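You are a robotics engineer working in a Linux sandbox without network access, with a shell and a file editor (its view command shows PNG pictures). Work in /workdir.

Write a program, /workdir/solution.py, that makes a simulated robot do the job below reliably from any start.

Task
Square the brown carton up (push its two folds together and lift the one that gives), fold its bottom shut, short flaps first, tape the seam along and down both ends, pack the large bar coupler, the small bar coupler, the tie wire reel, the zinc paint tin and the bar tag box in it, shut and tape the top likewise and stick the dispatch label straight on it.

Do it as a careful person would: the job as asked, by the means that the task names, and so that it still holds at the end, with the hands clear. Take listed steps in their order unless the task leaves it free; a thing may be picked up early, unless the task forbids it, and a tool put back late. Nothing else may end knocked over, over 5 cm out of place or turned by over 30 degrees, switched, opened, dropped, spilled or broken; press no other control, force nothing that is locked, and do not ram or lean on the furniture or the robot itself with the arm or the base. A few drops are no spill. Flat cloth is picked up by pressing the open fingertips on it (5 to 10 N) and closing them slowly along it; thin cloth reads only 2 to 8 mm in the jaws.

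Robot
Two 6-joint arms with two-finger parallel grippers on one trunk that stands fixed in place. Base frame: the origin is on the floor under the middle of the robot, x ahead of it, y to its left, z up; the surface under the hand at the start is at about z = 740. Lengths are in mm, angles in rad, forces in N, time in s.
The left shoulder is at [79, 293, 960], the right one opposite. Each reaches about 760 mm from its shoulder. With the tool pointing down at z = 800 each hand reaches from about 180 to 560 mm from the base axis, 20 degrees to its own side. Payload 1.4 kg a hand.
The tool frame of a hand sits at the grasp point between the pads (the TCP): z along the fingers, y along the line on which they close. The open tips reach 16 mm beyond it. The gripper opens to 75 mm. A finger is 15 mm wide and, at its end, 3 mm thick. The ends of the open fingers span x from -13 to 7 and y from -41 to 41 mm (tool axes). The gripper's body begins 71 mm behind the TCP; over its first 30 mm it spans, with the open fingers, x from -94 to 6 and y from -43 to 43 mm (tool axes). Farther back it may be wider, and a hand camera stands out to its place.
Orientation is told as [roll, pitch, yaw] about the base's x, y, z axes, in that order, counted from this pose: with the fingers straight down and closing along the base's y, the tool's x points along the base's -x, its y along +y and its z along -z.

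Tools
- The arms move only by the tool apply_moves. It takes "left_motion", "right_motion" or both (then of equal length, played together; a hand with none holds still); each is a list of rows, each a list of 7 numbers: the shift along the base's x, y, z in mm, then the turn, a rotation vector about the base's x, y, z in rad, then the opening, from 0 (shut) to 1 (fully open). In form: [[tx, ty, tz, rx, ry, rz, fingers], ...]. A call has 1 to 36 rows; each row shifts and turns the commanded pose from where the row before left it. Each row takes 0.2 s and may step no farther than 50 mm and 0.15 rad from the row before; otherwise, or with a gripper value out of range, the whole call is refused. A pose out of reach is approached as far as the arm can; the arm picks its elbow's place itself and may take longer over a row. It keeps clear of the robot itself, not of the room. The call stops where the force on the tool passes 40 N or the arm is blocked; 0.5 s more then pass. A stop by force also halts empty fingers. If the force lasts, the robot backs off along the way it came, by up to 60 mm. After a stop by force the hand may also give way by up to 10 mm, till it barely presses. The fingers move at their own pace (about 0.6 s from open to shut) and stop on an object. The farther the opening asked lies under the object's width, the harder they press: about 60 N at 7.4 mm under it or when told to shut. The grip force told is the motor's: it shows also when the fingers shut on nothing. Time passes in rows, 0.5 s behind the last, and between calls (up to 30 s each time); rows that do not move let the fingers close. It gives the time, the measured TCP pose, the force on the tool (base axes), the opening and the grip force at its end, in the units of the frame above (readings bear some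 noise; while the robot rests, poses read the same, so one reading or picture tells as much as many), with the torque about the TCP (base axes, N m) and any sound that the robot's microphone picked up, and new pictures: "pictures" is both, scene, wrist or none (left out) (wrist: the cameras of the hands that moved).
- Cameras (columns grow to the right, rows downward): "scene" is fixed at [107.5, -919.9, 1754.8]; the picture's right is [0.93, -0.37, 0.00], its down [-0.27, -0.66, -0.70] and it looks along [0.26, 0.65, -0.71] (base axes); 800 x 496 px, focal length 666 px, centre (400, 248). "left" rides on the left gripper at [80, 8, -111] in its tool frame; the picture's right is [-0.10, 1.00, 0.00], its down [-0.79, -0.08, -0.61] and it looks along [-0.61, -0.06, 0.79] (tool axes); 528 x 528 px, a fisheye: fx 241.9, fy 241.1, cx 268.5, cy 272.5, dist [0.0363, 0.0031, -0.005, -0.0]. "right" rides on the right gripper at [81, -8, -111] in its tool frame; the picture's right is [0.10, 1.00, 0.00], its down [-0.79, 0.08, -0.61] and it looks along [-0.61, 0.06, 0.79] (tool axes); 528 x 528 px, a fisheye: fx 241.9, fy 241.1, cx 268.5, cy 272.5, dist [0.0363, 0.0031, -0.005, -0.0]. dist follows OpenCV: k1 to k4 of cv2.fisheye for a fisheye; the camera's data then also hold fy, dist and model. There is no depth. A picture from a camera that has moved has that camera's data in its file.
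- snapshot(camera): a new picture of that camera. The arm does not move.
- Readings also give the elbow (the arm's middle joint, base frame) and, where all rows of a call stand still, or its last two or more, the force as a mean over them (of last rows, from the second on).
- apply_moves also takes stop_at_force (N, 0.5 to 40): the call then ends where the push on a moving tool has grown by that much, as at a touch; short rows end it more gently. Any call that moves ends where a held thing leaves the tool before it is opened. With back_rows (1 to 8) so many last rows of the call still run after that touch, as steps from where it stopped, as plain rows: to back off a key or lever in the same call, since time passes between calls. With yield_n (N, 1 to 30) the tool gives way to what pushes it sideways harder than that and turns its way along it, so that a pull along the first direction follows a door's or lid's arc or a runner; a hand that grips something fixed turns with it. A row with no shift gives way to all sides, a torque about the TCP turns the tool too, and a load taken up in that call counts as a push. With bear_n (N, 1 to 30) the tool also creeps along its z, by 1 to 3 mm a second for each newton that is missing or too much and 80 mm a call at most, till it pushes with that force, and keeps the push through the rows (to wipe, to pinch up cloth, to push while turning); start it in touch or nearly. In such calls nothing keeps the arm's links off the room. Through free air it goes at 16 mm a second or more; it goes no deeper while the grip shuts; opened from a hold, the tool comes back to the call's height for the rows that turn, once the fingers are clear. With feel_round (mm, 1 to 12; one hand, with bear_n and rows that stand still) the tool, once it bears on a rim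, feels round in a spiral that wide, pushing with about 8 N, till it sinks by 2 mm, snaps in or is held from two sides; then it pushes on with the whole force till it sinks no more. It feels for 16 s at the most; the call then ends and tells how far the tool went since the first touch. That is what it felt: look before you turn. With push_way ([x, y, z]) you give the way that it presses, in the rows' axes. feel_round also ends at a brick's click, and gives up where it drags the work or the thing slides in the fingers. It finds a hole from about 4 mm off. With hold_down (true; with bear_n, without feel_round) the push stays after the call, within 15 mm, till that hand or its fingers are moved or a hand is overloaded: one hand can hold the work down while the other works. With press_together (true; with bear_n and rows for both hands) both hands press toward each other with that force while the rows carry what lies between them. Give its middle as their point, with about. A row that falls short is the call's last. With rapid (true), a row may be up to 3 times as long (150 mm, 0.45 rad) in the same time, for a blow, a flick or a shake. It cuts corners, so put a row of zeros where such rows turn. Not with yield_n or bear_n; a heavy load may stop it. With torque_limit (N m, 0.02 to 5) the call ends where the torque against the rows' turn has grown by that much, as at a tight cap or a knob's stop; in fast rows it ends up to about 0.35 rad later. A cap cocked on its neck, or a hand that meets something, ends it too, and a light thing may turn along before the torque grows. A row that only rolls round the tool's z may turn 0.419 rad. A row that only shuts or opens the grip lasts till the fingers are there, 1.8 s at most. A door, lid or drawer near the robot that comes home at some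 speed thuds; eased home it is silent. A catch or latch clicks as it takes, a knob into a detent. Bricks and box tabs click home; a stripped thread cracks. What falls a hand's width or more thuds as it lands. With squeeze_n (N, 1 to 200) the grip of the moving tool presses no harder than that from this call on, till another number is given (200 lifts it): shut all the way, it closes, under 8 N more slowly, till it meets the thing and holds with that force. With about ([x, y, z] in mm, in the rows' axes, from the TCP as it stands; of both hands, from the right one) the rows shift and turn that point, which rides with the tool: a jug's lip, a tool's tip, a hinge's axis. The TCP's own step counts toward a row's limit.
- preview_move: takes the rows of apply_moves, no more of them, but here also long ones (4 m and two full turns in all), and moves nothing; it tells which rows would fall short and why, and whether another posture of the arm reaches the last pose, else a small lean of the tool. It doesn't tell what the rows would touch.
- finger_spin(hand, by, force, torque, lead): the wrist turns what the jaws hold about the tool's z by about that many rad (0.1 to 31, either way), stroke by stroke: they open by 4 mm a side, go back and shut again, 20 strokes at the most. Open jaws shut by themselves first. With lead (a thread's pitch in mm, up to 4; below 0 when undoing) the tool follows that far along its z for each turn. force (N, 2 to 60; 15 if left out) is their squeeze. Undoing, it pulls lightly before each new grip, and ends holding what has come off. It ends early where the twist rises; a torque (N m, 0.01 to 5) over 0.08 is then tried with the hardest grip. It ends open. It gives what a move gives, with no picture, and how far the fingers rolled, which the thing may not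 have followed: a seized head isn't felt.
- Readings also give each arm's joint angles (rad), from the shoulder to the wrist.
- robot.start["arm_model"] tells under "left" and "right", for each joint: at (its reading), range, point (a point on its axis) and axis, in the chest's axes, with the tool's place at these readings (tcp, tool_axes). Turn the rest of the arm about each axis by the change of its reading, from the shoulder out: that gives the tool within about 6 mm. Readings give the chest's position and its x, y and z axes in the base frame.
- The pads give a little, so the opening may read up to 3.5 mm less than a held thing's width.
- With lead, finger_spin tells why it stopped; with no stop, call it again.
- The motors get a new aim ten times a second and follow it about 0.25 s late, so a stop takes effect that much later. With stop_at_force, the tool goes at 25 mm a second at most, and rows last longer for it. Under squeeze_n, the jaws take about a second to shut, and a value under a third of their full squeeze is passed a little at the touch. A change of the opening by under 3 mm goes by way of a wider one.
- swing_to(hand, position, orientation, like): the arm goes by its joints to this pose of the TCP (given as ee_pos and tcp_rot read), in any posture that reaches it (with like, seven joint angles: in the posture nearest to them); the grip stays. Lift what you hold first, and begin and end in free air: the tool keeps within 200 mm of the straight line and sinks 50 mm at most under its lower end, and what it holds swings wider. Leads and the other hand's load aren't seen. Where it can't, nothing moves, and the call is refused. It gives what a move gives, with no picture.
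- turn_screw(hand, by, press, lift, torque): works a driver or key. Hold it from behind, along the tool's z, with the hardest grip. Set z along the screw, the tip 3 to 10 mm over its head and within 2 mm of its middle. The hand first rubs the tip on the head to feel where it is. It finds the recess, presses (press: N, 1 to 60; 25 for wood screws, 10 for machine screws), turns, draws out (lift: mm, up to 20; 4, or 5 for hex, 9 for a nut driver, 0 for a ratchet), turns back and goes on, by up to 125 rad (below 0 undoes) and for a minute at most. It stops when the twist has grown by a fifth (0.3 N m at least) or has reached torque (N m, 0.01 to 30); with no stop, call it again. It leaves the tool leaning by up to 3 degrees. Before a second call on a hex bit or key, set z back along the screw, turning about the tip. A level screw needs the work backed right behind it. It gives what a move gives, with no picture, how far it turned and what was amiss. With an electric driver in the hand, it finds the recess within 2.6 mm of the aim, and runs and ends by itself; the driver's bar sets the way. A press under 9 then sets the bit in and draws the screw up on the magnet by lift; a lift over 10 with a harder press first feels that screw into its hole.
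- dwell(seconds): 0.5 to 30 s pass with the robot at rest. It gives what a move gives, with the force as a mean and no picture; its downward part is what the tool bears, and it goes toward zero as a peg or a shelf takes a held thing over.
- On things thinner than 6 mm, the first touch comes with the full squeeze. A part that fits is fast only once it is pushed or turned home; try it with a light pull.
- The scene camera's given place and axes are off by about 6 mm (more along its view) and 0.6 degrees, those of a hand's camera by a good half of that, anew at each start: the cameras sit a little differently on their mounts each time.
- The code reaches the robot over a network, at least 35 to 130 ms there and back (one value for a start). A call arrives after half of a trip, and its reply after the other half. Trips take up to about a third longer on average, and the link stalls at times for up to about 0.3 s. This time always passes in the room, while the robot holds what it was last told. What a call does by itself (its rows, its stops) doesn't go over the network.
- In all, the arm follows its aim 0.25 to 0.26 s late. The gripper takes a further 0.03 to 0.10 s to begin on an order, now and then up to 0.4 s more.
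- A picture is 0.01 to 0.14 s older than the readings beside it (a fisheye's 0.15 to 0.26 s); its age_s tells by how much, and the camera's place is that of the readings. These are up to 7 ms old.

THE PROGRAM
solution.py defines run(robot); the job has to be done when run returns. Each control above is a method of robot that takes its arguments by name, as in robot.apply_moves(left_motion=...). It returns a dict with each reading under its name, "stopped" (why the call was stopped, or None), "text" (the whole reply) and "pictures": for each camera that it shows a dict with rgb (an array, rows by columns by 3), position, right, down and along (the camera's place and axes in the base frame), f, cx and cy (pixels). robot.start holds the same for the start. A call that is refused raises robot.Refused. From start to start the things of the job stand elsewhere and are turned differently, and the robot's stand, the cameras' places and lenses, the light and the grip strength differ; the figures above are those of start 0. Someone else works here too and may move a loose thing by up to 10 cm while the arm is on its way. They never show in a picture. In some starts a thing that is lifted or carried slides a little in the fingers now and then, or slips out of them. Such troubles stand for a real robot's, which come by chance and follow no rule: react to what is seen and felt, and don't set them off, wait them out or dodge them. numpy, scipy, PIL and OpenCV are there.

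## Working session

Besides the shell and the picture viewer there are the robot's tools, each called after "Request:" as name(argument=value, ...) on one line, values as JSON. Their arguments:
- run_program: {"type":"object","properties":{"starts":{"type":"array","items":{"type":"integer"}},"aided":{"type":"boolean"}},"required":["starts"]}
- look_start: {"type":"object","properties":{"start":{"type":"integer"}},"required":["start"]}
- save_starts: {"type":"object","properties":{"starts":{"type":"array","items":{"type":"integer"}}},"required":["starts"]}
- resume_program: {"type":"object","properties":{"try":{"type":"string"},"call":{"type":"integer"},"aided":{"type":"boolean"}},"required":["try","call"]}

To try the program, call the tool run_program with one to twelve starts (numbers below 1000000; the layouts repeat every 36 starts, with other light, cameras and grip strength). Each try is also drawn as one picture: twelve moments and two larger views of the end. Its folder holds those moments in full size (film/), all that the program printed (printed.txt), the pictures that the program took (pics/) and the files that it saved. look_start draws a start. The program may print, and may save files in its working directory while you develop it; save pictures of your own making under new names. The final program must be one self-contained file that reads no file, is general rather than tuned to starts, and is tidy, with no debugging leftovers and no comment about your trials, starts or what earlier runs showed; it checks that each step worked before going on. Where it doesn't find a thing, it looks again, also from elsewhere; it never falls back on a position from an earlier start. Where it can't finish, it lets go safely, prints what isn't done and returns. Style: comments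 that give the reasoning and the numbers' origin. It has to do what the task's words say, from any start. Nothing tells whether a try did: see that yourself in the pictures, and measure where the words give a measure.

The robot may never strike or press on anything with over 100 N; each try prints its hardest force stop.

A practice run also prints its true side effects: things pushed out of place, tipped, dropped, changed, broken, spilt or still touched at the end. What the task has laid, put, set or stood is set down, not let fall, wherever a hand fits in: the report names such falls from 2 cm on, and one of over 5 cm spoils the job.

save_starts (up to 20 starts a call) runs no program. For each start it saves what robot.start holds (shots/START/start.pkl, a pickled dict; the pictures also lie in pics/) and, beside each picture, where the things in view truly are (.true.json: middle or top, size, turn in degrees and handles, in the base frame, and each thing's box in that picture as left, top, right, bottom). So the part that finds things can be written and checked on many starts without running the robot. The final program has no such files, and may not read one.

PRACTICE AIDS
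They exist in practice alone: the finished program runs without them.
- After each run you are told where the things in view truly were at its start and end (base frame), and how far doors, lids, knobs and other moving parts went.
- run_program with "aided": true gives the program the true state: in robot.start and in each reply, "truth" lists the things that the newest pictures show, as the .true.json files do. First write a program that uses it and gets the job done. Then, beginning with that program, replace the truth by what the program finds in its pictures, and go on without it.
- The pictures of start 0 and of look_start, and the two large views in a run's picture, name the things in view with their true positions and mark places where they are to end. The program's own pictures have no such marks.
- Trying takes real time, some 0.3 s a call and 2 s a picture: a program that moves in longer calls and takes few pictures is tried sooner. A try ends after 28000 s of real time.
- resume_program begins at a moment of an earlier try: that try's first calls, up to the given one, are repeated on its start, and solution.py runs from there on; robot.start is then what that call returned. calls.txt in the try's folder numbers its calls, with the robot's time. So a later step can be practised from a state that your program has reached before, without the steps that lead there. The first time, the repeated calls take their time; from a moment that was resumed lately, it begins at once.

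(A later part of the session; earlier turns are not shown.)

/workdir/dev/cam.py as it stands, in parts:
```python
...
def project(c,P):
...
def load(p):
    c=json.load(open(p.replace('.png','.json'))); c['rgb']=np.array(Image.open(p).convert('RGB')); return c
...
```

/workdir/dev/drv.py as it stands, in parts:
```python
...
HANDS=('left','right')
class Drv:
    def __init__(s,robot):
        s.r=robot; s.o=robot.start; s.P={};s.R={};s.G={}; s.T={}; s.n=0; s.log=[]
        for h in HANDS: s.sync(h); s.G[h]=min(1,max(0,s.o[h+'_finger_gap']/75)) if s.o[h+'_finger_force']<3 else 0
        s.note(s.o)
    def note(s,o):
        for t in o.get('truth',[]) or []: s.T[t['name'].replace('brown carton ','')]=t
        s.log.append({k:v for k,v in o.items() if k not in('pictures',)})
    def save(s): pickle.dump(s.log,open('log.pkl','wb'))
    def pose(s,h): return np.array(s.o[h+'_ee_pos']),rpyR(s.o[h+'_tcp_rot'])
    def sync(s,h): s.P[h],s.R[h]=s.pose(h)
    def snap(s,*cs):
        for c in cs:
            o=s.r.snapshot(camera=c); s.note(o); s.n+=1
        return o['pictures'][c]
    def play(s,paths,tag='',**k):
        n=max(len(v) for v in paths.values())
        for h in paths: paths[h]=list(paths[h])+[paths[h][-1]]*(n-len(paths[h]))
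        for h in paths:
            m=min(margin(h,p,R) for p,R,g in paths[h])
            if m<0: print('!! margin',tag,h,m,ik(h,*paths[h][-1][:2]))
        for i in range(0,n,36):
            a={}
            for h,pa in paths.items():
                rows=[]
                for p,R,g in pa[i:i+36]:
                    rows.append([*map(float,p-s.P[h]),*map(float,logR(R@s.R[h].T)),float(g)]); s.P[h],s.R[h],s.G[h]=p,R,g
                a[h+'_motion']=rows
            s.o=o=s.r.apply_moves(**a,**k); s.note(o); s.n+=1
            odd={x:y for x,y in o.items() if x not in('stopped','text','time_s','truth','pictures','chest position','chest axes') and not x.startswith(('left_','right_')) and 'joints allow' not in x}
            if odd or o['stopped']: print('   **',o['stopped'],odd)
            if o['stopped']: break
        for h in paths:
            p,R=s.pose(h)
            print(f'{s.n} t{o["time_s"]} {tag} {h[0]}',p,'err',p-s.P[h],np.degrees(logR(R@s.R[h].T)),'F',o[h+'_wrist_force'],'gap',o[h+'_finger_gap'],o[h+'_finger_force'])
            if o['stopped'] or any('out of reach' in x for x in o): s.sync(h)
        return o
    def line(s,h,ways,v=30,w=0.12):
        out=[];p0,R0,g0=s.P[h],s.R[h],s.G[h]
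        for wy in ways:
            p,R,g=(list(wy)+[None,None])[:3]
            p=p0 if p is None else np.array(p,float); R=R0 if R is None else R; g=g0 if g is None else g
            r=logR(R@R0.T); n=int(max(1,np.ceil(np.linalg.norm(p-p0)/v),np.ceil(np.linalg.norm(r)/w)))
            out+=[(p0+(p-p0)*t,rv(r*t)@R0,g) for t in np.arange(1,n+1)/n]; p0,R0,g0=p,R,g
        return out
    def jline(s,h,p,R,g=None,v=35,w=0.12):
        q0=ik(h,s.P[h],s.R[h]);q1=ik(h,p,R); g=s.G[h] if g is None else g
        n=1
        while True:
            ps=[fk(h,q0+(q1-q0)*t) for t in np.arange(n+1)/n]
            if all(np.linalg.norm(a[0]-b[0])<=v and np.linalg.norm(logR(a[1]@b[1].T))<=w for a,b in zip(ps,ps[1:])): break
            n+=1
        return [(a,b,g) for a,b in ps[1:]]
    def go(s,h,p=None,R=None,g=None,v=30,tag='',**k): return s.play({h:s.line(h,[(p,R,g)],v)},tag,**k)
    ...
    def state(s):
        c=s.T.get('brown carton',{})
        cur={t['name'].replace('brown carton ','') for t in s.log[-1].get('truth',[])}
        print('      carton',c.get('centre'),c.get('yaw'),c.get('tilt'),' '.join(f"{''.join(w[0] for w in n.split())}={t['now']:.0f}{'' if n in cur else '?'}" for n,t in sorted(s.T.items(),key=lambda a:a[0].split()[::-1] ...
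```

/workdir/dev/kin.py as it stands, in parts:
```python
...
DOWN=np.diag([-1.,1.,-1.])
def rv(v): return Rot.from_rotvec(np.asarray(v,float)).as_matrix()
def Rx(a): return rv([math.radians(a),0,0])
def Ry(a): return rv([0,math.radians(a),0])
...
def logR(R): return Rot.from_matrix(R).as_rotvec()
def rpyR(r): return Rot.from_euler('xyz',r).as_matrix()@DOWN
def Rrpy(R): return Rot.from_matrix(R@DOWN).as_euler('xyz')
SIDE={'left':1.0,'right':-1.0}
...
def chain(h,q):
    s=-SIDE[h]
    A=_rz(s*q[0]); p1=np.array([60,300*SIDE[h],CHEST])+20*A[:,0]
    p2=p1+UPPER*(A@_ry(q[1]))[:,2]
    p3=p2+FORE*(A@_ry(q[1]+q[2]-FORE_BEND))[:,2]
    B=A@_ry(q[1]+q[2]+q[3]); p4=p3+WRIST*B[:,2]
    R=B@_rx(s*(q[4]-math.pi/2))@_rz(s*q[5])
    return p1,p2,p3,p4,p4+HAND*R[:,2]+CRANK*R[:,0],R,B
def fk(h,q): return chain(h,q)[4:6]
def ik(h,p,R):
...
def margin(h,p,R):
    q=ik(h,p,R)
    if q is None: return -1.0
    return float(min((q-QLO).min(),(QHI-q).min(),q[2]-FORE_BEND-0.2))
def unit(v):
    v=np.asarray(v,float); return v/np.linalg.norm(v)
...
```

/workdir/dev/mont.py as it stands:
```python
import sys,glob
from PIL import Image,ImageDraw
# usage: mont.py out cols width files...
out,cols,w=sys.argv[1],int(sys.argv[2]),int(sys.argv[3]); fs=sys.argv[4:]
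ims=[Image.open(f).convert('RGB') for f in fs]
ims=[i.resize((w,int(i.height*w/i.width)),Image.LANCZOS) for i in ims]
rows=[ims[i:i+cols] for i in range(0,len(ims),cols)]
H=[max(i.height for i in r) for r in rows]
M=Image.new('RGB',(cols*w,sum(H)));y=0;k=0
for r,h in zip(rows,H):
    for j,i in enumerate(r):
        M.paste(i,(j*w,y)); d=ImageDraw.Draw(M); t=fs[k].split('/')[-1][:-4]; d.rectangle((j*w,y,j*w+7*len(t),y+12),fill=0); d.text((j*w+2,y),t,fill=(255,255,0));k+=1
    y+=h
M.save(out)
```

```bash
cd /workdir; cat > dev/cal2.py <<'E'
import sys; sys.path.insert(0,'dev')
from cam import *
from kin import *
from scipy.optimize import least_squares
np.set_printoptions(precision=2,suppress=True,linewidth=200)
out=pickle.load(open('tmp/cal.pkl','rb'))
def moved(c,x,piv):
    R=rv(x[3:]); d=dict(c); d['position']=piv+R@(np.array(c['position'])-piv)+x[:3]
    for k in('right','down','along'): d[k]=R@np.array(c[k])
    return d
def jac(h,q):
    p,R=fk(h,q);J=[]
    for j in range(6):
        p1,R1=fk(h,q+1e-5*np.eye(6)[j]);J.append(np.r_[p1-p,logR(R1@R.T)]/1e-5)
    return np.array(J).T
def grav(h,q):
    def U(q):
        p1,p2,p3,p4,p,R,B=chain(h,q)
        return 9.81e-3*(1.47*(p1+p2)[2]/2+0.98*(p2+p3)[2]/2+0.47*(p3+0.8*(p4-p3))[2]+0.4*(p4+20*R[:,2])[2]+0.6*(p4+80*R[:,2])[2])
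    return -np.array([(U(q+1e-5*e)-U(q))/1e-5 for e in np.eye(6)])
for (r,h),D in out.items():
    for d in D:
        f=lambda x:((project(moved(d['c'],x,d['piv']),d['P'])-d['uv'])*d['n']).sum(1)
        r0=f(d['x']);k=np.abs(r0)<0.8
        J=np.array([(f(d['x']+e)-r0)/e.sum() for e in np.diag([.01]*3+[1e-4]*3)]).T[k]
        C=np.linalg.inv(J.T@J+np.diag([1e-3]*3+[25]*3))*1.0+np.diag([.2**2]*3+[.001**2]*3);d['W']=np.linalg.cholesky(np.linalg.inv(C)).T
        d['J']=jac(h,d['q']);d['g']=grav(h,d['q']);d['R']=fk(h,d['q'])[1]
    print(r,h)
    for name,feat in(('off',lambda d:[np.ones(6)]),('off+g',lambda d:[np.ones(6),d['g']]),('off+q',lambda d:[np.ones(6),d['q']-[0.5,.4,1.7,.7,1.57,0]]),('off+g+q',lambda d:[np.ones(6),d['g'],d['q']-[0.5,.4,1.7,.7,1.57,0]])):
        A=[np.hstack([np.kron(np.eye(2),d['R'])]+[d['J']*f for f in feat(d)]) for d in D]
        n=A[0].shape[1];sig=np.array([3]*3+[.006]*3+[.03]*(n-6))
        s=least_squares(lambda x:np.r_[np.concatenate([d['W']@(a@x-d['x']) for a,d in zip(A,D)]),x/sig],np.zeros(n),loss='soft_l1',x_scale=sig)
        e=np.array([a@s.x-d['x'] for a,d in zip(A,D)])
        print('  ',name,'cost %.0f'%s.cost,np.median(np.abs(e),0)*[1,1,1,57,57,57],'cam',s.x[:3],np.degrees(s.x[3:6]),*np.degrees(s.x[6:]).reshape(-1,6))
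E
python3 dev/cal2.py
```

```text
006_start4 right
   off cost 219 [0.69 0.75 0.53 0.13 0.08 0.16] cam [-0.32 -3.45 -1.17] [-0.19 -0.4   0.05] [ 0.36 -0.58  0.49 -0.51  1.12  0.77]
   off+g cost 182 [0.34 0.66 0.24 0.12 0.13 0.17] cam [-0.65 -3.45 -1.  ] [-0.14 -0.39  0.05] [ 0.45 -0.92  0.26 -0.61  1.16  0.88] [ 0.    0.05  0.06  0.2  -0.71  0.  ]
   off+q cost 177 [0.34 0.49 0.36 0.13 0.13 0.16] cam [-0.45 -3.56 -2.72] [-0.15 -0.49  0.05] [ 0.28 -0.27  0.52 -0.7   1.08  0.83] [-0.38 -0.08 -0.2  -0.07  0.28  0.02]
   off+g+q cost 170 [0.49 0.52 0.34 0.12 0.14 0.15] cam [-0.56 -3.36 -1.98] [-0.16 -0.47  0.05] [ 0.29 -0.76 -0.06 -0.58  1.11  0.84] [-0.    0.06  0.1   0.02 -1.07 -0.  ] [-0.38 -0.15  0.   -0.06 -0.3   0.02]
006_start4 left
   off cost 298 [2.64 1.04 0.73 0.2  0.27 0.26] cam [-3.16 -2.11 -1.61] [ 0.13 -0.15  0.02] [-0.63  0.93 -0.51  0.93 -0.74  0.04]
   off+g cost 255 [2.45 0.95 0.69 0.16 0.23 0.25] cam [-3.55 -2.41  0.72] [ 0.17 -0.18  0.02] [-0.59  0.08 -0.94  0.47 -0.64  0.07] [0.   0.03 0.16 0.61 0.64 0.  ]
   off+q cost 250 [2.77 0.88 0.71 0.15 0.29 0.23] cam [-3.78 -2.38 -1.11] [ 0.13 -0.18  0.02] [-0.45  0.76 -0.23  0.5  -0.72  0.05] [-0.44 -0.68 -0.82 -0.71 -0.32 -0.08]
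   off+g+q cost 236 [2.31 0.76 0.73 0.16 0.25 0.22] cam [-3.65 -2.44 -0.33] [ 0.17 -0.18  0.02] [-0.45  0.88  0.21 -0.28 -0.68  0.05] [-0.   -0.04 -0.05  1.3  -1.44 -0.  ] [-0.4   0.04 -0.29  0.44 -0.94 -0.02]
006_start11 right
   off cost 401 [1.69 1.17 1.43 0.08 0.47 0.26] cam [ 2.    2.13 -5.75] [ 0.16 -0.16  0.02] [ 0.53 -0.49  0.75 -1.97  0.37  1.25]
   off+g cost 317 [1.18 1.05 0.6  0.32 0.34 0.27] cam [ 1.02  1.73 -6.79] [-0.02  0.06  0.02] [ 0.47 -1.42  0.57 -2.53  0.35  1.1 ] [ 0.    0.12  0.2  -0.3  -0.34  0.  ]
   off+q cost 313 [1.52 0.74 0.58 0.3  0.34 0.22] cam [ 1.39  1.75 -7.61] [-0.05  0.06  0.02] [ 0.36 -0.62  1.9  -3.    0.29  1.02] [ 0.36  0.4  -0.23  0.19  0.53 -0.13]
   off+g+q cost 307 [1.14 0.93 0.59 0.3  0.29 0.21] cam [ 1.43  1.88 -6.47] [-0.01  0.06  0.02] [ 0.36 -0.28  0.56 -2.53  0.27  1.03] [-0.   -0.03  0.2  -0.18  3.17 -0.  ] [ 0.37  1.02 -0.05  0.04  1.96 -0.12]
006_start11 left
   off cost 971 [3.66 3.01 2.09 0.15 0.67 0.44] cam [  0.55  -0.72 -12.17] [ 0.09 -0.13 -0.06] [ 0.96 -1.13  3.16 -5.34 -0.52  5.37]
   off+g cost 836 [3.08 2.47 1.89 0.16 0.56 0.55] cam [-0.59 -0.2  -6.6 ] [-0.17 -0.1  -0.06] [ 0.98 -3.76  3.08 -4.98 -0.64  5.33] [-0.    0.19  0.13 -0.    1.35  0.  ]
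   off+q cost 791 [2.76 1.76 1.71 0.17 0.56 0.69] cam [-0.78  0.38 -4.3 ] [-0.08 -0.02 -0.07] [ 0.59 -2.68  3.97 -4.73 -0.69  5.23] [ 0.83  0.81 -0.73 -0.58 -0.47 -0.01]
   off+g+q cost 785 [2.78 1.93 1.74 0.17 0.57 0.69] cam [-0.73  0.71 -4.32] [-0.08  0.01 -0.07] [ 0.57 -1.35  4.39 -5.12 -0.68  5.23] [-0.   -0.16 -0.09  0.78 -0.01  0.  ] [ 0.93  1.98 -0.68  0.01 -0.41 -0.01]
```

```bash
cd /workdir; python3 - <<'E'
s=open('dev/cal2.py').read()
s=s.replace("    print(r,h)\n","""    print(r,h)
    for i,d in enumerate(D): d['s']=np.clip((d['q']-D[i-1]['q'])/0.03,-1,1) if i else np.zeros(6)
    D=D[1:]
""")
s=s.replace("""('off+q',lambda d:[np.ones(6),d['q']-[0.5,.4,1.7,.7,1.57,0]]),('off+g+q',lambda d:[np.ones(6),d['g'],d['q']-[0.5,.4,1.7,.7,1.57,0]])""","""('off+s',lambda d:[np.ones(6),d['s']]),('off+sg',lambda d:[np.ones(6),np.tanh(d['g']/0.05)]),('off+s+sg',lambda d:[np.ones(6),d['s'],np.tanh(d['g']/0.05)]),('off+s+g',lambda d:[np.ones(6),d['s'],d['g']])""")
open('dev/cal2.py','w').write(s)
E
python3 dev/cal2.py
```

```text
006_start4 right
   off cost 212 [0.75 0.68 0.58 0.15 0.1  0.16] cam [-0.28 -3.48 -1.12] [-0.23 -0.41  0.05] [ 0.37 -0.57  0.47 -0.48  1.14  0.76]
   off+g cost 177 [0.37 0.64 0.27 0.12 0.14 0.17] cam [-0.61 -3.46 -1.11] [-0.16 -0.38  0.05] [ 0.45 -0.87  0.22 -0.61  1.18  0.87] [-0.    0.05  0.06  0.18 -0.72  0.  ]
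   off+s cost 168 [0.38 0.64 0.3  0.15 0.12 0.12] cam [-0.47 -3.46 -1.47] [-0.21 -0.5   0.05] [ 0.35 -0.46  0.4  -0.43  1.11  0.82] [-0.14  0.07 -0.03 -0.1   0.02 -0.05]
   off+sg cost 200 [0.4  0.68 0.51 0.14 0.07 0.17] cam [-0.28 -3.57 -1.46] [-0.22 -0.4   0.05] [ 0.4  -0.23  0.22 -0.68  1.13  0.8 ] [-0.   -0.23  0.22  0.15 -0.12  0.  ]
   off+s+sg cost 165 [0.4  0.61 0.35 0.16 0.13 0.12] cam [-0.46 -3.47 -1.37] [-0.2  -0.5   0.05] [ 0.34 -0.25  0.2  -0.55  1.09  0.81] [-0.13  0.08 -0.02 -0.09  0.01 -0.05] [-0.   -0.25  0.2   0.14 -0.01  0.  ]
   off+s+g cost 147 [0.48 0.68 0.36 0.12 0.15 0.16] cam [-0.55 -3.72 -1.79] [-0.2  -0.5   0.06] [ 0.43 -0.56 -0.03 -0.5   1.15  0.89] [-0.15 -0.01 -0.04 -0.07 -0.09 -0.05] [ 0.    0.04  0.08  0.04 -0.89  0.  ]
006_start4 left
   off cost 285 [2.26 1.12 0.76 0.2  0.28 0.24] cam [-3.08 -2.04 -1.75] [ 0.12 -0.16  0.01] [-0.63  0.94 -0.51  0.93 -0.75  0.06]
   off+g cost 243 [2.29 0.96 0.73 0.18 0.23 0.24] cam [-3.37 -2.38  0.93] [ 0.15 -0.2   0.01] [-0.58 -0.02 -0.85  0.47 -0.64  0.1 ] [0.   0.04 0.15 0.64 0.73 0.  ]
   off+s cost 240 [2.1  0.53 0.94 0.17 0.23 0.13] cam [-3.41 -1.66 -1.65] [ 0.08 -0.16  0.01] [-0.51  0.84 -0.34  0.79 -0.6   0.12] [-0.21  0.06  0.   -0.01 -0.17 -0.06]
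   off+sg cost 284 [2.12 1.31 0.73 0.24 0.29 0.23] cam [-3.09 -1.96 -2.24] [ 0.13 -0.14  0.01] [-0.62  0.52 -0.27  0.98 -0.74  0.07] [ 0.    0.52 -0.27 -0.12 -0.07  0.  ]
   off+s+sg cost 239 [2.09 0.6  0.88 0.18 0.25 0.12] cam [-3.41 -1.6  -1.9 ] [ 0.09 -0.15  0.01] [-0.51  0.45 -0.19  0.85 -0.6   0.12] [-0.2   0.06  0.   -0.01 -0.18 -0.06] [-0.    0.45 -0.19 -0.09 -0.04  0.  ]
   off+s+g cost 211 [2.17 0.74 0.73 0.14 0.23 0.11] cam [-3.54 -1.76  0.25] [ 0.13 -0.22  0.01] [-0.51  0.21 -0.56  0.39 -0.58  0.12] [-0.17  0.01 -0.03  0.01 -0.18 -0.08] [0.   0.03 0.1  0.54 0.29 0.  ]
006_start11 right
   off cost 393 [1.47 1.38 1.48 0.07 0.46 0.27] cam [ 2.09  2.04 -5.94] [ 0.17 -0.16  0.02] [ 0.54 -0.5   0.79 -2.02  0.36  1.23]
   off+g cost 308 [0.98 1.08 0.59 0.32 0.37 0.25] cam [ 1.11  1.73 -6.64] [-0.02  0.08  0.02] [ 0.48 -1.52  0.68 -2.56  0.36  1.07] [ 0.    0.12  0.19 -0.22 -0.26  0.  ]
   off+s cost 342 [1.78 0.96 0.91 0.14 0.42 0.23] cam [ 2.13  1.87 -6.15] [ 0.07 -0.17  0.03] [ 0.59 -0.56  1.01 -2.24  0.5   1.29] [-0.14  0.18  0.06  0.11  0.   -0.14]
   off+sg cost 383 [1.52 1.24 1.26 0.1  0.39 0.26] cam [ 2.17  2.24 -6.27] [ 0.1  -0.18  0.02] [ 0.56 -0.49  0.43 -2.    0.42  1.24] [ 0.    0.14  0.43 -0.27 -0.05  0.  ]
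   off+s+sg cost 336 [1.61 0.96 1.05 0.18 0.36 0.24] cam [ 1.97  1.97 -5.83] [ 0.07 -0.15  0.02] [ 0.56 -0.88  0.52 -2.24  0.49  1.26] [-0.12  0.18  0.07  0.12  0.05 -0.14] [-0.    0.23  0.52  0.03  0.05  0.  ]
   off+s+g cost 286 [1.44 1.   0.66 0.32 0.43 0.22] cam [ 1.65  1.7  -6.7 ] [ 0.01 -0.07  0.02] [ 0.5  -1.22  0.18 -2.39  0.41  1.16] [-0.14 -0.   -0.03 -0.04  0.01 -0.17] [-0.    0.1   0.24 -0.34 -0.01  0.  ]
006_start11 left
   off cost 958 [3.79 2.84 1.96 0.15 0.71 0.52] cam [  0.46  -0.61 -12.24] [ 0.1  -0.15 -0.06] [ 1.03 -1.15  3.17 -5.37 -0.45  5.35]
   off+g cost 830 [3.13 2.52 1.92 0.15 0.56 0.57] cam [-0.69 -0.05 -6.48] [-0.15 -0.09 -0.07] [ 0.97 -3.78  2.98 -4.94 -0.64  5.31] [-0.    0.2   0.14  0.01  1.36  0.  ]
   off+s cost 928 [3.15 2.57 1.55 0.25 0.63 0.72] cam [ -0.39  -0.5  -10.58] [ 0.03 -0.03 -0.06] [ 0.88 -1.5   3.44 -5.32 -0.68  5.13] [ 0.19 -0.12 -0.2   0.01 -0.03  0.05]
   off+sg cost 950 [3.83 3.01 2.15 0.15 0.63 0.56] cam [  0.13  -0.77 -11.33] [ 0.08 -0.13 -0.06] [ 0.93 -0.66  1.6  -5.46 -0.55  5.26] [-0.   -0.66  1.6   0.24  0.12  0.  ]
   off+s+sg cost 918 [3.33 2.68 1.82 0.18 0.77 0.73] cam [-0.95 -0.83 -8.82] [-0.02 -0.01 -0.06] [ 0.79 -0.97  1.79 -5.27 -0.77  5.02] [ 0.22 -0.09 -0.17 -0.01  0.01  0.13] [-0.   -0.97  1.79  0.18  0.2   0.  ]
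   off+s+g cost 798 [2.64 2.73 1.23 0.22 0.54 0.55] cam [-1.07 -0.1  -4.9 ] [-0.1  -0.03 -0.07] [ 0.92 -4.37  3.62 -4.98 -0.68  5.18] [ 0.21 -0.13 -0.1   0.03  0.05  0.02] [-0.    0.22  0.06  0.29  1.71  0.  ]
```

```bash
cd /workdir; python3 - <<'E'
s=open('dev/cal2.py').read()
s=s[:s.index("    for name,feat in")]+'''
    def Pn(d,w):
        J=d['J'][:3]*w; return np.diag(w)@np.linalg.pinv(J)@d['J'][:3]
    Z=np.diag([1,1,1,0,0,0.]);E=np.eye(6)
    ex=lambda d:[(d['J']*d['s'])[:,[0]],(d['J']*d['g'])[:,1:4]@[[.3],[.6],[1]]]
    for name,feat in(('off',lambda d:[d['J']]),('sep',lambda d:[(E-Z)@d['J'],Z@d['J']]),('off+T',lambda d:[d['J'],E]),
        ('null',lambda d:[d['J'],d['J']@Pn(d,np.ones(6))]),('null3',lambda d:[d['J'],d['J']@Pn(d,np.array([1,1,1,0,0,0.]))]),
        ('links',lambda d:[d['J'],np.vstack([np.array([unit(v) for v in np.diff(np.array([[60,300*SIDE[h],960],*chain(h,d['q'])[:4]]),axis=0)]+[chain(h,d['q'])[6][:,0],chain(h,d['q'])[6][:,1]]).T,np.zeros((3,6))])/57.3*5730])):
        A=[np.hstack([np.kron(np.eye(2),d['R'])]+ex(d)+feat(d)) for d in D]
        if name=='off+T':
            for a in A: a[:,-6:-3]*=100
        n=A[0].shape[1];sig=np.array([3]*3+[.006]*3+[.1]*(n-6))
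        s=least_squares(lambda x:np.r_[np.concatenate([d['W']@(a@x-d['x']) for a,d in zip(A,D)]),x/sig],np.zeros(n),loss='soft_l1',x_scale=sig)
        e=np.array([a@s.x-d['x'] for a,d in zip(A,D)])
        print('  ',name,'cost %.0f'%s.cost,np.median(np.abs(e),0)*[1,1,1,57,57,57],'cam',s.x[:3],np.degrees(s.x[3:8]),*np.degrees(s.x[8:]).reshape(-1,6))
for d in D[:14]: print(d['x']*[1,1,1,57,57,57],d['piv'],d['q'],np.linalg.norm(fk(h,d['q'])[0]-d['piv']).round(1),round(d['res'],2))
'''
open('dev/cal3.py','w').write(s)
E
python3 dev/cal3.py
```

```text
006_start4 right
   off cost 161 [0.48 0.82 0.35 0.11 0.12 0.09] cam [-0.7  -3.44 -1.26] [-0.17 -0.48  0.03 -0.15  0.17] [ 0.39 -0.83 -0.03 -0.54  1.14  0.87]
   sep cost 158 [0.45 0.55 0.3  0.14 0.13 0.11] cam [-0.9  -0.88 -1.16] [-0.2  -0.43  0.   -0.14  0.16] [ 0.35 -0.46 -0.46 -0.46  1.2   0.85] [ 0.36 -0.81 -0.04 -0.45  0.97 -2.61]
   off+T cost 130 [0.45 0.58 0.44 0.09 0.1  0.1 ] cam [-1.26 -3.45 -1.79] [-0.19 -0.41  0.03 -0.12  0.14] [ 0.27 -0.42  0.06 -0.4   1.13  1.03] [ 0.37  0.79  0.81 -0.06 -0.57  0.22]
   null cost 143 [0.46 0.43 0.4  0.1  0.11 0.1 ] cam [-1.12 -2.93 -1.67] [-0.22 -0.47  0.02 -0.15  0.14] [ 0.3   0.3   0.81 -0.83  1.26  0.86] [ 0.11 -0.9  -0.84  0.4  -0.16 -0.57]
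   null3 cost 159 [0.47 0.73 0.28 0.14 0.12 0.08] cam [-0.69 -2.74 -1.22] [-0.23 -0.48  0.02 -0.15  0.16] [ 0.19 -0.43  0.01 -0.56  1.17  0.83] [ 0.19 -0.43  0.01 -0.03 -0.09 -0.94]
   links cost 154 [0.41 0.64 0.39 0.13 0.13 0.1 ] cam [-0.68 -3.5  -0.29] [-0.19 -0.46  0.03 -0.14  0.12] [ 0.36 -0.42 -0.09 -0.59  1.18  0.85] [ 0.34  0.79 -0.27 -0.32  0.88  0.39]
006_start4 left
   off cost 246 [1.72 0.67 0.68 0.16 0.26 0.23] cam [-3.48 -1.36 -1.87] [ 0.14 -0.16  0.01 -0.14  0.11] [-0.48  0.56 -0.71  0.63 -0.59  0.15]
   sep cost 239 [2.07 0.67 0.59 0.12 0.25 0.22] cam [-4.08 -0.6  -2.42] [ 0.1  -0.09 -0.   -0.13  0.08] [-0.32  0.21  0.21  0.21 -0.53  0.24] [-0.54  0.99 -1.16  1.36 -0.62  1.73]
   off+T cost 179 [1.84 0.63 0.57 0.1  0.28 0.2 ] cam [-3.57 -2.15 -3.17] [ 0.07 -0.04  0.01 -0.12  0.14] [ 0.28  0.19 -0.61  0.96 -1.    0.87] [ 4.89  2.36 -1.11  0.21 -0.73  0.3 ]
   null cost 226 [1.79 0.64 0.64 0.11 0.26 0.22] cam [-3.48 -0.04 -1.08] [-0.17 -0.09 -0.   -0.13  0.09] [ 0.6  -0.68 -0.38  0.84 -1.02  0.23] [-1.16  1.22 -0.33  0.14  0.19  1.97]
   null3 cost 236 [1.75 0.54 0.43 0.16 0.26 0.23] cam [-4.02 -0.1  -2.5 ] [-0.06 -0.09  0.   -0.14  0.04] [-0.25  0.54 -0.47  0.24 -0.64  0.19] [-0.25  0.54 -0.47  1.03 -0.01  1.94]
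   links cost 217 [2.23 0.95 0.72 0.12 0.25 0.19] cam [-4.44 -1.82 -0.18] [ 0.09 -0.06  0.01 -0.1   0.1 ] [-0.28  1.13 -1.27  0.61 -0.57  0.28] [ 2.21 -2.39  0.01 -4.16  0.83  1.42]
006_start11 right
   off cost 333 [1.92 0.99 1.17 0.17 0.5  0.28] cam [ 1.91  2.11 -5.48] [ 0.19 -0.04 -0.01 -0.18  0.31] [ 0.5  -1.13  0.02 -2.23  0.36  1.21]
   sep cost 294 [1.07 0.48 0.93 0.09 0.21 0.25] cam [ 1.7   0.43 -4.19] [-0.22 -0.15  0.   -0.13  0.31] [-0.14 -1.19 -1.19 -1.19  0.62  0.54] [ 0.43 -1.18 -0.34 -1.36 -0.6   1.22]
   off+T cost 210 [0.66 0.34 0.34 0.11 0.15 0.19] cam [ 1.65  0.13 -0.87] [-0.3  -0.04  0.   -0.14  0.26] [ 0.5  -0.87 -0.1  -2.35  0.12  1.09] [-3.04 -1.03  1.25 -0.45 -0.56 -0.3 ]
   null cost 302 [1.67 0.77 0.74 0.17 0.32 0.17] cam [ 2.22  3.88 -5.31] [-0.45 -0.18 -0.02 -0.16  0.47] [ 1.98 -0.65 -0.01 -2.66 -0.01  1.5 ] [-1.77 -1.06 -0.25  0.28 -0.53 -4.35]
   null3 cost 321 [1.69 0.84 0.84 0.17 0.41 0.25] cam [ 2.13  1.84 -5.25] [ 0.12 -0.07 -0.01 -0.14  0.39] [ 0.16 -0.72 -0.07 -2.28  0.53  1.37] [ 0.16 -0.72 -0.07  0.05 -0.78 -1.03]
   links cost 252 [0.64 0.8  0.54 0.17 0.21 0.25] cam [ 1.42  0.61 -5.35] [-0.22 -0.07 -0.   -0.13  0.23] [ 0.33 -1.01 -0.21 -2.06  0.65  0.9 ] [-2.41 -0.16 -0.75  2.4  -0.45  1.72]
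006_start11 left
   off cost 878 [2.99 2.46 1.52 0.21 0.61 0.65] cam [-0.51 -0.46 -9.14] [ 0.03 -0.04 -0.01  0.22  0.39] [ 1.01 -2.77  2.5  -5.5  -0.48  5.27]
   sep cost 760 [2.08 1.71 2.15 0.14 0.35 0.44] cam [-1.93 -1.23 -9.71] [-0.03  0.19 -0.01  0.13  0.11] [ 0.35 -1.5  -1.5  -1.5  -0.38  4.79] [ 1.41 -0.49  0.85 -1.95 -0.22  3.84]
   off+T cost 657 [2.33 0.85 1.55 0.13 0.31 0.28] cam [-0.68  0.81 -4.07] [ 0.04  0.06 -0.02 -0.04  0.27] [ 0.48 -1.52 -0.74 -3.23 -0.6   4.63] [-6.54  3.1  -3.79  0.16 -0.01  0.54]
   null cost 800 [2.34 2.03 2.16 0.15 0.58 0.63] cam [-0.91 -0.99 -7.82] [-0.03  0.08 -0.    0.19  0.1 ] [ 0.37 -3.42  3.6  -5.39  0.09  5.47] [ 0.56  1.91 -1.56  1.98 -1.12 -1.26]
   null3 cost 796 [2.39 1.8  2.33 0.14 0.6  0.42] cam [-1.3  -0.5  -8.81] [-0.15  0.08 -0.01  0.19 -0.03] [ 0.47 -0.38  1.01 -5.77 -0.16  5.61] [ 0.47 -0.38  1.01  2.89 -1.04 -0.97]
   links cost 707 [2.77 1.22 1.68 0.16 0.39 0.39] cam [ -1.52   0.89 -10.71] [-0.02  0.14 -0.02  0.17  0.28] [ 0.53 -1.34 -0.41 -3.76 -0.47  4.95] [-7.32 -1.19  1.09  4.32  0.39 -3.32]
[-6.12  2.99  2.91 -0.98  0.13  0.88] [ 300.8  142.4 1014.4] [-0.01 -0.18  2.32  0.47  0.39  0.43] 0.6 0.25
[-43.12 -53.13 -54.01   1.05 -14.13  11.18] [259.4  85.2 900.8] [ 0.81 -0.34  2.56  0.27  1.33 -1.  ] 0.4 0.19
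[-10.89  -8.21   8.08  -4.95  -0.78   4.25] [270.4 -14.1 940.1] [0.92 0.12 1.89 0.71 1.67 1.04] 0.3 0.21
[-8.86 -2.42  7.47 -2.13 -1.48  4.34] [ 427.3  118.4 1016.7] [ 0.4   0.29  1.36  1.2   1.16 -1.43] 0.5 0.23
[-14.33  -8.76   6.67  -5.23   0.36   3.99] [247.7 -64.2 909.8] [1.11 0.24 1.9  0.48 1.74 0.5 ] 0.5 0.21
[-5.82  1.58  7.4  -1.76  0.5   1.31] [273.4  63.3 971. ] [ 0.35 -0.11  2.38  0.25  0.66  0.79] 0.4 0.23
[-13.58  -2.32  10.24  -3.61   1.72   2.73] [ 213.9 -134.8 1009.6] [1.03 0.14 1.87 0.3  1.23 1.11] 0.5 0.12
[ 2.1  -4.83  1.97 -2.45 -2.66  4.22] [281.4 149.7 915.9] [0.42 0.07 2.02 0.97 1.43 0.59] 0.6 0.24
[-17.78  -6.01  12.45  -6.24   1.24   2.76] [211.8 -52.9 970.2] [ 1.21 -0.18  2.28  0.24  1.92  1.37] 0.9 0.22
[-39.19 -32.29 -46.25  -4.52 -15.45   7.44] [338.7  24.8 909.6] [ 1.13  0.21  2.32 -0.25  2.42 -0.4 ] 0.4 0.24
[-1.53 -7.12 10.61 -4.82 -0.67  3.87] [222.5  62.6 889.5] [ 0.88 -0.13  2.34  0.66  1.67  1.64] 0.7 0.23
[-8.36 -2.78  8.5  -2.5   0.76  2.98] [274.5   4.9 939.4] [ 0.79  0.05  2.01  0.59  1.05 -0.78] 1.0 0.23
[-26.63  -8.53 -86.13  -6.49 -20.26   2.72] [298.6  -9.1 891.6] [ 1.18  0.32  1.97  0.42  2.11 -0.49] 0.7 0.25
[-15.07  -7.76   4.22  -5.64  -1.34   3.87] [401.6 -38.3 932.1] [ 0.96  0.61  1.33  0.83  1.93 -0.75] 0.5 0.23
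```

```bash
cd /workdir
python3 - <<'E'
s=open('dev/drv.py').read()
s=s.replace("class Drv:",'''def grav(h,q):
    def U(q):
        p1,p2,p3,p4,p,R,B=chain(h,q)
        return 9.81e-3*(1.47*(p1+p2)[2]/2+0.98*(p2+p3)[2]/2+0.47*(p3+0.8*(p4-p3))[2]+0.4*(p4+20*R[:,2])[2]+0.6*(p4+80*R[:,2])[2])
    return -np.array([(U(q+1e-5*e)-U(q))/1e-5 for e in np.eye(6)])
CAL={'right':(np.radians([0.27,-0.42,0.06,-0.4,1.13,1.03]),np.array([0.37,0.79,0.81])*1.745,np.radians([-0.06,-0.57,0.22])),
     'left':(np.radians([0.28,0.19,-0.61,0.96,-1.0,0.87]),np.array([4.89,2.36,-1.11])*1.745,np.radians([0.21,-0.73,0.3]))}
def dq(h,q): return CAL[h][0]+math.radians(0.14)*grav(h,q)*[0,.3,.6,1,0,0]
def toread(h,p,R):
    q=ik(h,p-CAL[h][1],rv(-CAL[h][2])@R)
    if q is None: raise ValueError(f'unreachable {h} {p}')
    return fk(h,q-dq(h,q))
def totrue(h,p,R):
    q=ik(h,p,R); p,R=fk(h,q+dq(h,q)); return p+CAL[h][1],rv(CAL[h][2])@R
class Drv:''')
s=s.replace("def pose(s,h): return np.array(s.o[h+'_ee_pos']),rpyR(s.o[h+'_tcp_rot'])","def pose(s,h): return totrue(h,np.array(s.o[h+'_ee_pos']),rpyR(s.o[h+'_tcp_rot']))")
s=s.replace("rows.append([*map(float,p-s.P[h]),*map(float,logR(R@s.R[h].T)),float(g)])","p0,R0=toread(h,s.P[h],s.R[h]);p1,R1=toread(h,p,R); rows.append([*map(float,p1-p0),*map(float,logR(R1@R0.T)),float(g)])")
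s=s.replace("m=min(margin(h,p,R) for","m=min(margin(h,*toread(h,p,R)) for")
s+='''
class Fake:
    """dry run: kinematics only"""
    def __init__(s,start): s.start=dict(start); s.o=dict(start)
    def apply_moves(s,**k):
        o=dict(s.o)
        for h in HANDS:
            p=np.array(o[h+'_ee_pos']);R=rpyR(o[h+'_tcp_rot'])
            for r in k.get(h+'_motion',[]):
                assert np.linalg.norm(r[:3])<50 and np.linalg.norm(r[3:6])<0.15,r
                p=p+r[:3];R=rv(r[3:6])@R
            o[h+'_ee_pos']=p;o[h+'_tcp_rot']=Rrpy(R)
        s.o=o;return o
    def snapshot(s,camera): return {'pictures':{camera:None}}
    def dwell(s,seconds): return s.o
def run(robot):
    import sys,io
    so=sys.stdout; sys.stdout=f=open('out.txt','w')
    d=Drv(robot)
    try: exp(d)
    finally:
        d.save(); f.close(); sys.stdout=so
'''
open('dev/drv.py','w').write(s)
E
cat > dev/mk.sh <<'E'
#!/bin/bash
# mk.sh exp.py [run-dir call] : build solution.py and dry-run it for reach
cd /workdir; cat dev/kin.py dev/drv.py $1 > solution.py
cd tmp; python3 - $2 $3 <<'P'
import sys,runpy,pickle
m=runpy.run_path('/workdir/solution.py')
if len(sys.argv)>2:
    L=pickle.load(open(f'/workdir/runs/{sys.argv[1]}/log.pkl','rb'))[:int(sys.argv[2])+1]; st=[o for o in L if 'left_ee_pos' in o][-1]
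else: st=pickle.load(open('/workdir/shots/4/start.pkl','rb'))
m['run'](m['Fake'](st))
P
grep '!!' out.txt; echo built
E
chmod +x dev/mk.sh
cat > dev/p3.py <<'E'
def exp(d):
    RL=Rx(-40)@Ry(-10)@DOWN; RR=Rx(45)@Ry(-20)@DOWN
    TL=np.array([-1,0,16]);TR=np.array([3,-39,16])
    def tl(p): return np.array(p,float)-RL@TL
    def tr(p,R=RR): return np.array(p,float)-R@TR
    def tips(): print('      tips',d.pose('left')[0]+d.pose('left')[1]@TL,d.pose('right')[0]+d.pose('right')[1]@TR)
    d.play({'left':d.jline('left',tl([428,-15,830]),RL,0),'right':d.jline('right',tr([435,-450,810]),RR,1)})
    d.play({'left':d.line('left',[(tl([428,-15,760]),)]),'right':d.line('right',[(tr([435,-450,760]),)])})
    for z in (748,742,736,730):
        d.play({'left':d.line('left',[(tl([428,-15,z]),)]),'right':d.line('right',[(tr([435,-450,z]),)])});tips()
    d.snap('left','right'); d.state()
    z=735
    d.go('right',tr([435,-425,z]),v=5); d.state();tips()
    d.go('right',tr([435,-410,z]),v=5); d.snap('left','right'); d.state();tips()
    a0=0
    for a1 in (10,30,60,90,75,105,80,120,85):
        ways=[]
        for a in np.linspace(a0,a1,int(abs(a1-a0)/4)+2)[1:]:
            r=152-min(a,30)/30*8; R=Rx(45+min(a,60)/60*10)@Ry(-20)@DOWN
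            ways.append((tr([435,-256-r*math.cos(math.radians(a)),z+r*math.sin(math.radians(a))],R),R))
        d.play({'right':d.line('right',ways)},tag=f'a{a1}'); a0=a1
        if a1 in(30,90,120,85): d.snap('left','scene')
        d.state()
    d.r.dwell(seconds=20); d.snap('scene'); d.state()
E
dev/mk.sh dev/p3.py
```

```text
built
```

Request:
run_program(starts=[4], aided=true)

```text
start 4: the program ran to its end; ended at 52 s after 31 calls; force stops 1, the hardest at 48 N; side effects: wk carton right is still touched; wk carton back is still touched; wk carton left is still touched; wk carton right bottom is still touched; picture: runs/007_start4/film.png
truly, at the start (base frame, mm): brown carton middle [460.0, -145.0, 742.0], turned -90.0 degrees; large bar coupler middle [297.0, 89.0, 756.0], turned -177.0 degrees; brown carton inside top [415.0, -145.0, 828.0], turned -90.0 degrees; small bar coupler middle [340.0, 220.0, 753.0], turned -120.0 degrees; tie wire reel middle [488.0, 22.0, 755.0], turned 95.0 degrees; zinc paint tin middle [362.0, 138.0, 760.0], turned 86.0 degrees; bar tag box middle [444.0, 137.0, 755.0], turned 88.0 degrees; dispatch label middle [605.0, 70.0, 815.0], turned -90.0 degrees; brown carton left bottom flap middle [370.0, -110.0, 749.0], turned to 0.0 degrees (shut 90.0, open 0.0); brown carton front bottom flap middle [366.0, -145.0, 742.0], turned to 0.0 degrees (shut 90.0, open 0.0); brown carton left wall middle [460.0, -110.0, 749.0], turned to 2.0 degrees (shut 90.0, open 0.0); label feeder middle [631.0, 70.0, 777.0], turned -90.0 degrees; brown carton back bottom flap middle [366.0, -315.0, 752.0], turned to 0.0 degrees (shut 90.0, open 0.0); brown carton left top flap middle [550.0, -110.0, 749.0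], turned to 0.0 degrees (shut 90.0, open 0.0); brown carton back wall middle [460.0, -315.0, 752.0], turned to 178.0 degrees (shut 90.0, open 0.0); brown carton front top flap middle [554.0, -145.0, 742.0], turned to 0.0 degrees (shut 90.0, open 0.0)
truly, at the end (base frame, mm): brown carton middle [466.0, -120.0, 778.0], turned -89.0 degrees; large bar coupler middle [297.0, 89.0, 756.0], turned -177.0 degrees; brown carton inside top [421.0, -95.0, 861.0], turned -89.0 degrees; small bar coupler middle [340.0, 220.0, 753.0], turned -120.0 degrees; tie wire reel middle [490.0, 30.0, 755.0], turned 97.0 degrees; zinc paint tin middle [362.0, 138.0, 760.0], turned 86.0 degrees; bar tag box middle [444.0, 137.0, 755.0], turned 88.0 degrees; dispatch label middle [605.0, 71.0, 815.0], turned -90.0 degrees; brown carton right wall middle [470.0, -276.0, 889.0], turned to 43.5 degrees (shut 90.0, open 0.0); brown carton right bottom flap middle [380.0, -277.0, 890.0], turned to 1.3 degrees (shut 90.0, open 0.0); brown carton back wall middle [468.0, -201.0, 930.0], turned to 136.5 degrees (shut 90.0, open 0.0); brown carton back bottom flap middle [375.0, -203.0, 931.0], turned to -0.6 degrees (shut 90.0, open 0.0); brown carton left wall middle [464.0, -44.0, 819.0], turned to 43.6 degrees (shut 90.0, open 0.0); brown carton left bottom flap middle [374.0, -46.0, 819.0], turned to 0.0 degrees (shut 90.0, open 0.0); brown carton right top flap middle [560.0, -274.0, 889.0], turned to -0.1 degrees (shut 90.0, open 0.0); brown carton back top flap middle [562.0, -199.0, 930.0], turned to 0.1 degrees (shut 90.0, open 0.0)
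truly, parts that move: brown carton left bottom flap turns from 90 (shut) to 0 (open) degrees: 0 at the start, 0 to 0 on the way, 0 at the end; brown carton front bottom flap turns from 90 (shut) to 0 (open) degrees: 0 at the start, 0 to 1.3 on the way, 1.2 at the end; brown carton left wall turns from 90 (shut) to 0 (open) degrees: 2 at the start, 2 to 51.7 on the way, 43.6 at the end; brown carton back bottom flap turns from 90 (shut) to 0 (open) degrees: 0 at the start, -1.2 to 2.6 on the way, -0.6 at the end; brown carton left top flap turns from 90 (shut) to 0 (open) degrees: 0 at the start, 0 to 0 on the way, 0 at the end; brown carton back wall turns from 90 (shut) to 0 (open) degrees: 178 at the start, 128.3 to 178 on the way, 136.5 at the end; brown carton front top flap turns from 90 (shut) to 0 (open) degrees: 0 at the start, 0 to 0 on the way, 0 at the end; brown carton back top flap turns from 90 (shut) to 0 (open) degrees: 0 at the start, 0 to 0.1 on the way, 0.1 at the end
```

```bash
cd /workdir; cat > dev/last.sh <<'E'
#!/bin/bash
cd /workdir/runs; r=$(ls | tail -1); echo $r; cat $r/out.txt; cd $r/pics; python3 /workdir/dev/mont.py /workdir/tmp/a.png ${1:-4} ${2:-420} $(ls *.png | grep -v ^000 | tail -n ${3:-12})
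E
chmod +x dev/last.sh; dev/last.sh 4 420 13
```

```text
007_start4
1 t3.7  l [426.9  -4.  844.3] err [2.6 1.  2.4] [ 0.1 -0.2 -0.1] F [-1.2, 0.9, 0.7] gap 0.0 42.0
1 t3.7  r [ 431.6 -435.3  849.9] err [-0.8 -1.5  1. ] [-0.1  0.3  0.2] F [1.0, -0.4, 0.3] gap 75.0 0.2
2 t4.9  l [427.3  -5.  776.4] err [ 3.1 -0.1  4.5] [ 0.1 -0.3 -0. ] F [-0.1, 0.0, 0.0] gap 0.0 42.4
2 t4.9  r [ 431.2 -436.1  801.9] err [-1.2 -2.3  3. ] [-0.3  0.2 -0.1] F [-0.8, 0.8, 0.5] gap 75.0 0.1
3 t5.7  l [427.2  -3.  762. ] err [3.  1.9 2.1] [ 0.2 -0.   0.1] F [-1.1, 0.2, 1.6] gap 0.0 42.7
3 t5.7  r [ 432.8 -436.7  788.7] err [ 0.5 -2.9  1.7] [-0.4  0.  -0.1] F [0.4, -0.8, 1.0] gap 75.0 0.1
      tips [431.  -13.  750.1] [ 435.5 -453.1  749.8]
4 t6.6  l [426.7  -3.1 756.3] err [2.4 1.9 2.4] [0.2 0.  0.1] F [0.9, -0.7, 0.2] gap 0.0 42.6
4 t6.6  r [ 433.4 -436.   784.8] err [ 1.1 -2.2  3.8] [-0.4 -0.1  0. ] F [-1.7, 0.5, 1.7] gap 74.7 0.0
      tips [430.5 -13.1 744.4] [ 436.2 -452.5  746. ]
5 t7.4  l [426.   -3.6 750.4] err [1.7 1.4 2.5] [0.1 0.2 0. ] F [-1.2, 1.7, 1.4] gap 0.0 42.4
5 t7.4  r [ 433.7 -436.2  784. ] err [ 1.4 -2.4  9. ] [-0.4 -0.2  0. ] F [-2.6, 1.0, 3.3] gap 74.7 0.1
      tips [429.7 -13.6 738.5] [ 436.5 -452.7  745.2]
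6 t8.2  l [425.8  -4.2 750.2] err [1.5 0.8 8.2] [-0.4  0.3 -0.2] F [-1.4, 1.9, 2.7] gap 0.0 42.2
6 t8.2  r [ 434.5 -436.3  783.8] err [ 2.2 -2.5 14.8] [-0.6 -0.3 -0. ] F [-2.6, -0.4, 6.4] gap 74.7 0.1
      tips [429.4 -14.3 738.3] [ 437.4 -452.9  745. ]
      carton [460.0, -145.0, 742.0] -90.0 0 bbf=0 fbf=0 lbf=0 rbf=-0 btf=0? ftf=0? ltf=0? rtf=-0 bw=178 lw=2 rw=2
9 t10.2  r [ 437.1 -419.6  780.5] err [  4.8 -10.8   6.5] [-1.3 -1.4 -1. ] F [-0.8, -4.3, 5.1] gap 75.0 0.0
      carton [460.0, -145.0, 742.0] -90.0 0 bbf=0 fbf=0 lbf=0 rbf=-0 btf=0? ftf=0? ltf=0? rtf=-0 bw=178 lw=2 rw=2
      tips [429.1 -14.7 738.4] [ 440.4 -436.8  742. ]
10 t11.4  r [ 438.1 -402.5  780.8] err [ 5.8 -8.7  6.9] [-0.8 -1.7 -0.6] F [-0.2, -5.1, 5.3] gap 75.0 0.1
      carton [461.0, -134.0, 742.0] -90.0 0 bbf=0 fbf=0 lbf=0 rbf=-0 btf=0? ftf=0? ltf=0? rtf=-0 bw=178 lw=2 rw=2
      tips [429.1 -14.7 738.4] [ 441.8 -419.3  742.2]
13 t12.9 a10 r [ 435.4 -399.7  795.6] err [  3.1 -11.7  -4.7] [-2.3 -1.4 -0.4] F [0.6, -2.6, -0.1] gap 75.0 0.1
      carton [460.0, -134.0, 747.0] -90.0 2 bbf=0 fbf=0 lbf=0 rbf=-0 btf=0? ftf=0? ltf=0? rtf=-0 bw=178 lw=2 rw=2
14 t14.7 a30 r [ 438.  -382.9  839.8] err [  5.7 -15.   -7.4] [-3.6 -1.6 -0.6] F [-0.7, -3.2, -0.5] gap 75.0 0.0
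      carton [461.0, -131.0, 762.0] -89.0 10 bbf=0 fbf=0 lbf=0 rbf=-0 btf=0? ftf=0? ltf=0? rtf=-0 bw=178 lw=2 rw=2
17 t17.1 a60 r [ 453.  -362.   894.7] err [ 20.7 -43.2  -6.2] [-9.2 -7.1 -2.4] F [2.1, -9.8, 1.2] gap 75.0 0.2
      carton [465.0, -125.0, 779.0] -87.0 18 bbf=0 fbf=0 lbf=0 rbf=-0 btf=0? ftf=0? ltf=0? rtf=-0 bw=178 lw=2 rw=2
18 t19.3 a90 r [ 457.4 -280.7  919.4] err [ 25.1 -33.9  -0.8] [-8.6 -7.2 -3.4] F [0.3, -5.5, 1.4] gap 75.0 0.1
      carton [471.0, -120.0, 772.0] -85.0 14 bbf=2 fbf=0? lbf=0 rbf=-0 btf=0 ftf=0? ltf=0? rtf=-0 bw=138 lw=42 rw=42
21 t21.0 a75 r [ 434.3 -286.9  915.6] err [ 1.9 -2.8  0.4] [-1.2 -0.4 -0.3] F [-0.9, 0.1, -0.1] gap 75.0 0.1
      carton [463.0, -122.0, 775.0] -89.0 16 bbf=2 fbf=0? lbf=0 rbf=-0 btf=0 ftf=0? ltf=0? rtf=-0 bw=143 lw=37 rw=37
22 t23.2 a105 r [ 453.  -256.4  928.3] err [ 20.7 -46.9  13. ] [-5.9 -5.3 -5.9] F [-2.7, -22.3, 12.2] gap 75.3 0.9
      carton [472.0, -119.0, 775.0] -85.0 15 bbf=-1 fbf=1 lbf=0 rbf=5 btf=0? ftf=0? ltf=0? rtf=-0 bw=128 lw=52 rw=52
23 t25.2 a80 r [ 434.4 -274.7  916. ] err [ 2.1 -2.9 -2. ] [-1.3 -0.4 -0.1] F [-1.1, 0.0, -1.2] gap 75.0 0.0
      carton [463.0, -123.0, 772.0] -89.0 15 bbf=-1 fbf=1 lbf=0 rbf=1 btf=0? ftf=0? ltf=0? rtf=-0 bw=134 lw=46 rw=46
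   ** stopped in row 11 (right hand): the force on the tool passed its limit at 48 N (the readings are from after the stop); the commanded pose is now the measured one {'stops so far': '1, the hardest at 48 N', 'stopped in row 11 (right hand)': 'the force on the tool passed its limit at 48 N (the readings are from after the stop); the commanded pose is now the measured one'}
24 t28.1 a120 r [ 460.5 -253.   940.4] err [ 28.1 -78.2  39.6] [-5.1 -8.7 -8.3] F [-1.1, -2.4, 0.9] gap 75.0 0.0
      carton [476.0, -115.0, 784.0] -83.0 20 bbf=-1 fbf=1 lbf=0 rbf=3 btf=0? ftf=0? ltf=0? rtf=-0 bw=133 lw=47 rw=47
   ** None {'stops so far': '1, the hardest at 48 N'}
27 t31.1 a85 r [ 440.3 -265.5  920.3] err [ 7.9 -6.1  0.7] [-1.2 -2.1 -1. ] F [-0.7, -3.8, 1.0] gap 75.0 0.1
      carton [466.0, -120.0, 776.0] -88.0 17 bbf=-1 fbf=1? lbf=0 rbf=1 btf=0 ftf=0? ltf=0? rtf=-0 bw=135 lw=45 rw=45
      carton [466.0, -120.0, 778.0] -89.0 17 bbf=-1 fbf=1? lbf=0 rbf=1 btf=0 ftf=0? ltf=0? rtf=-0 bw=136 lw=44 rw=44
```

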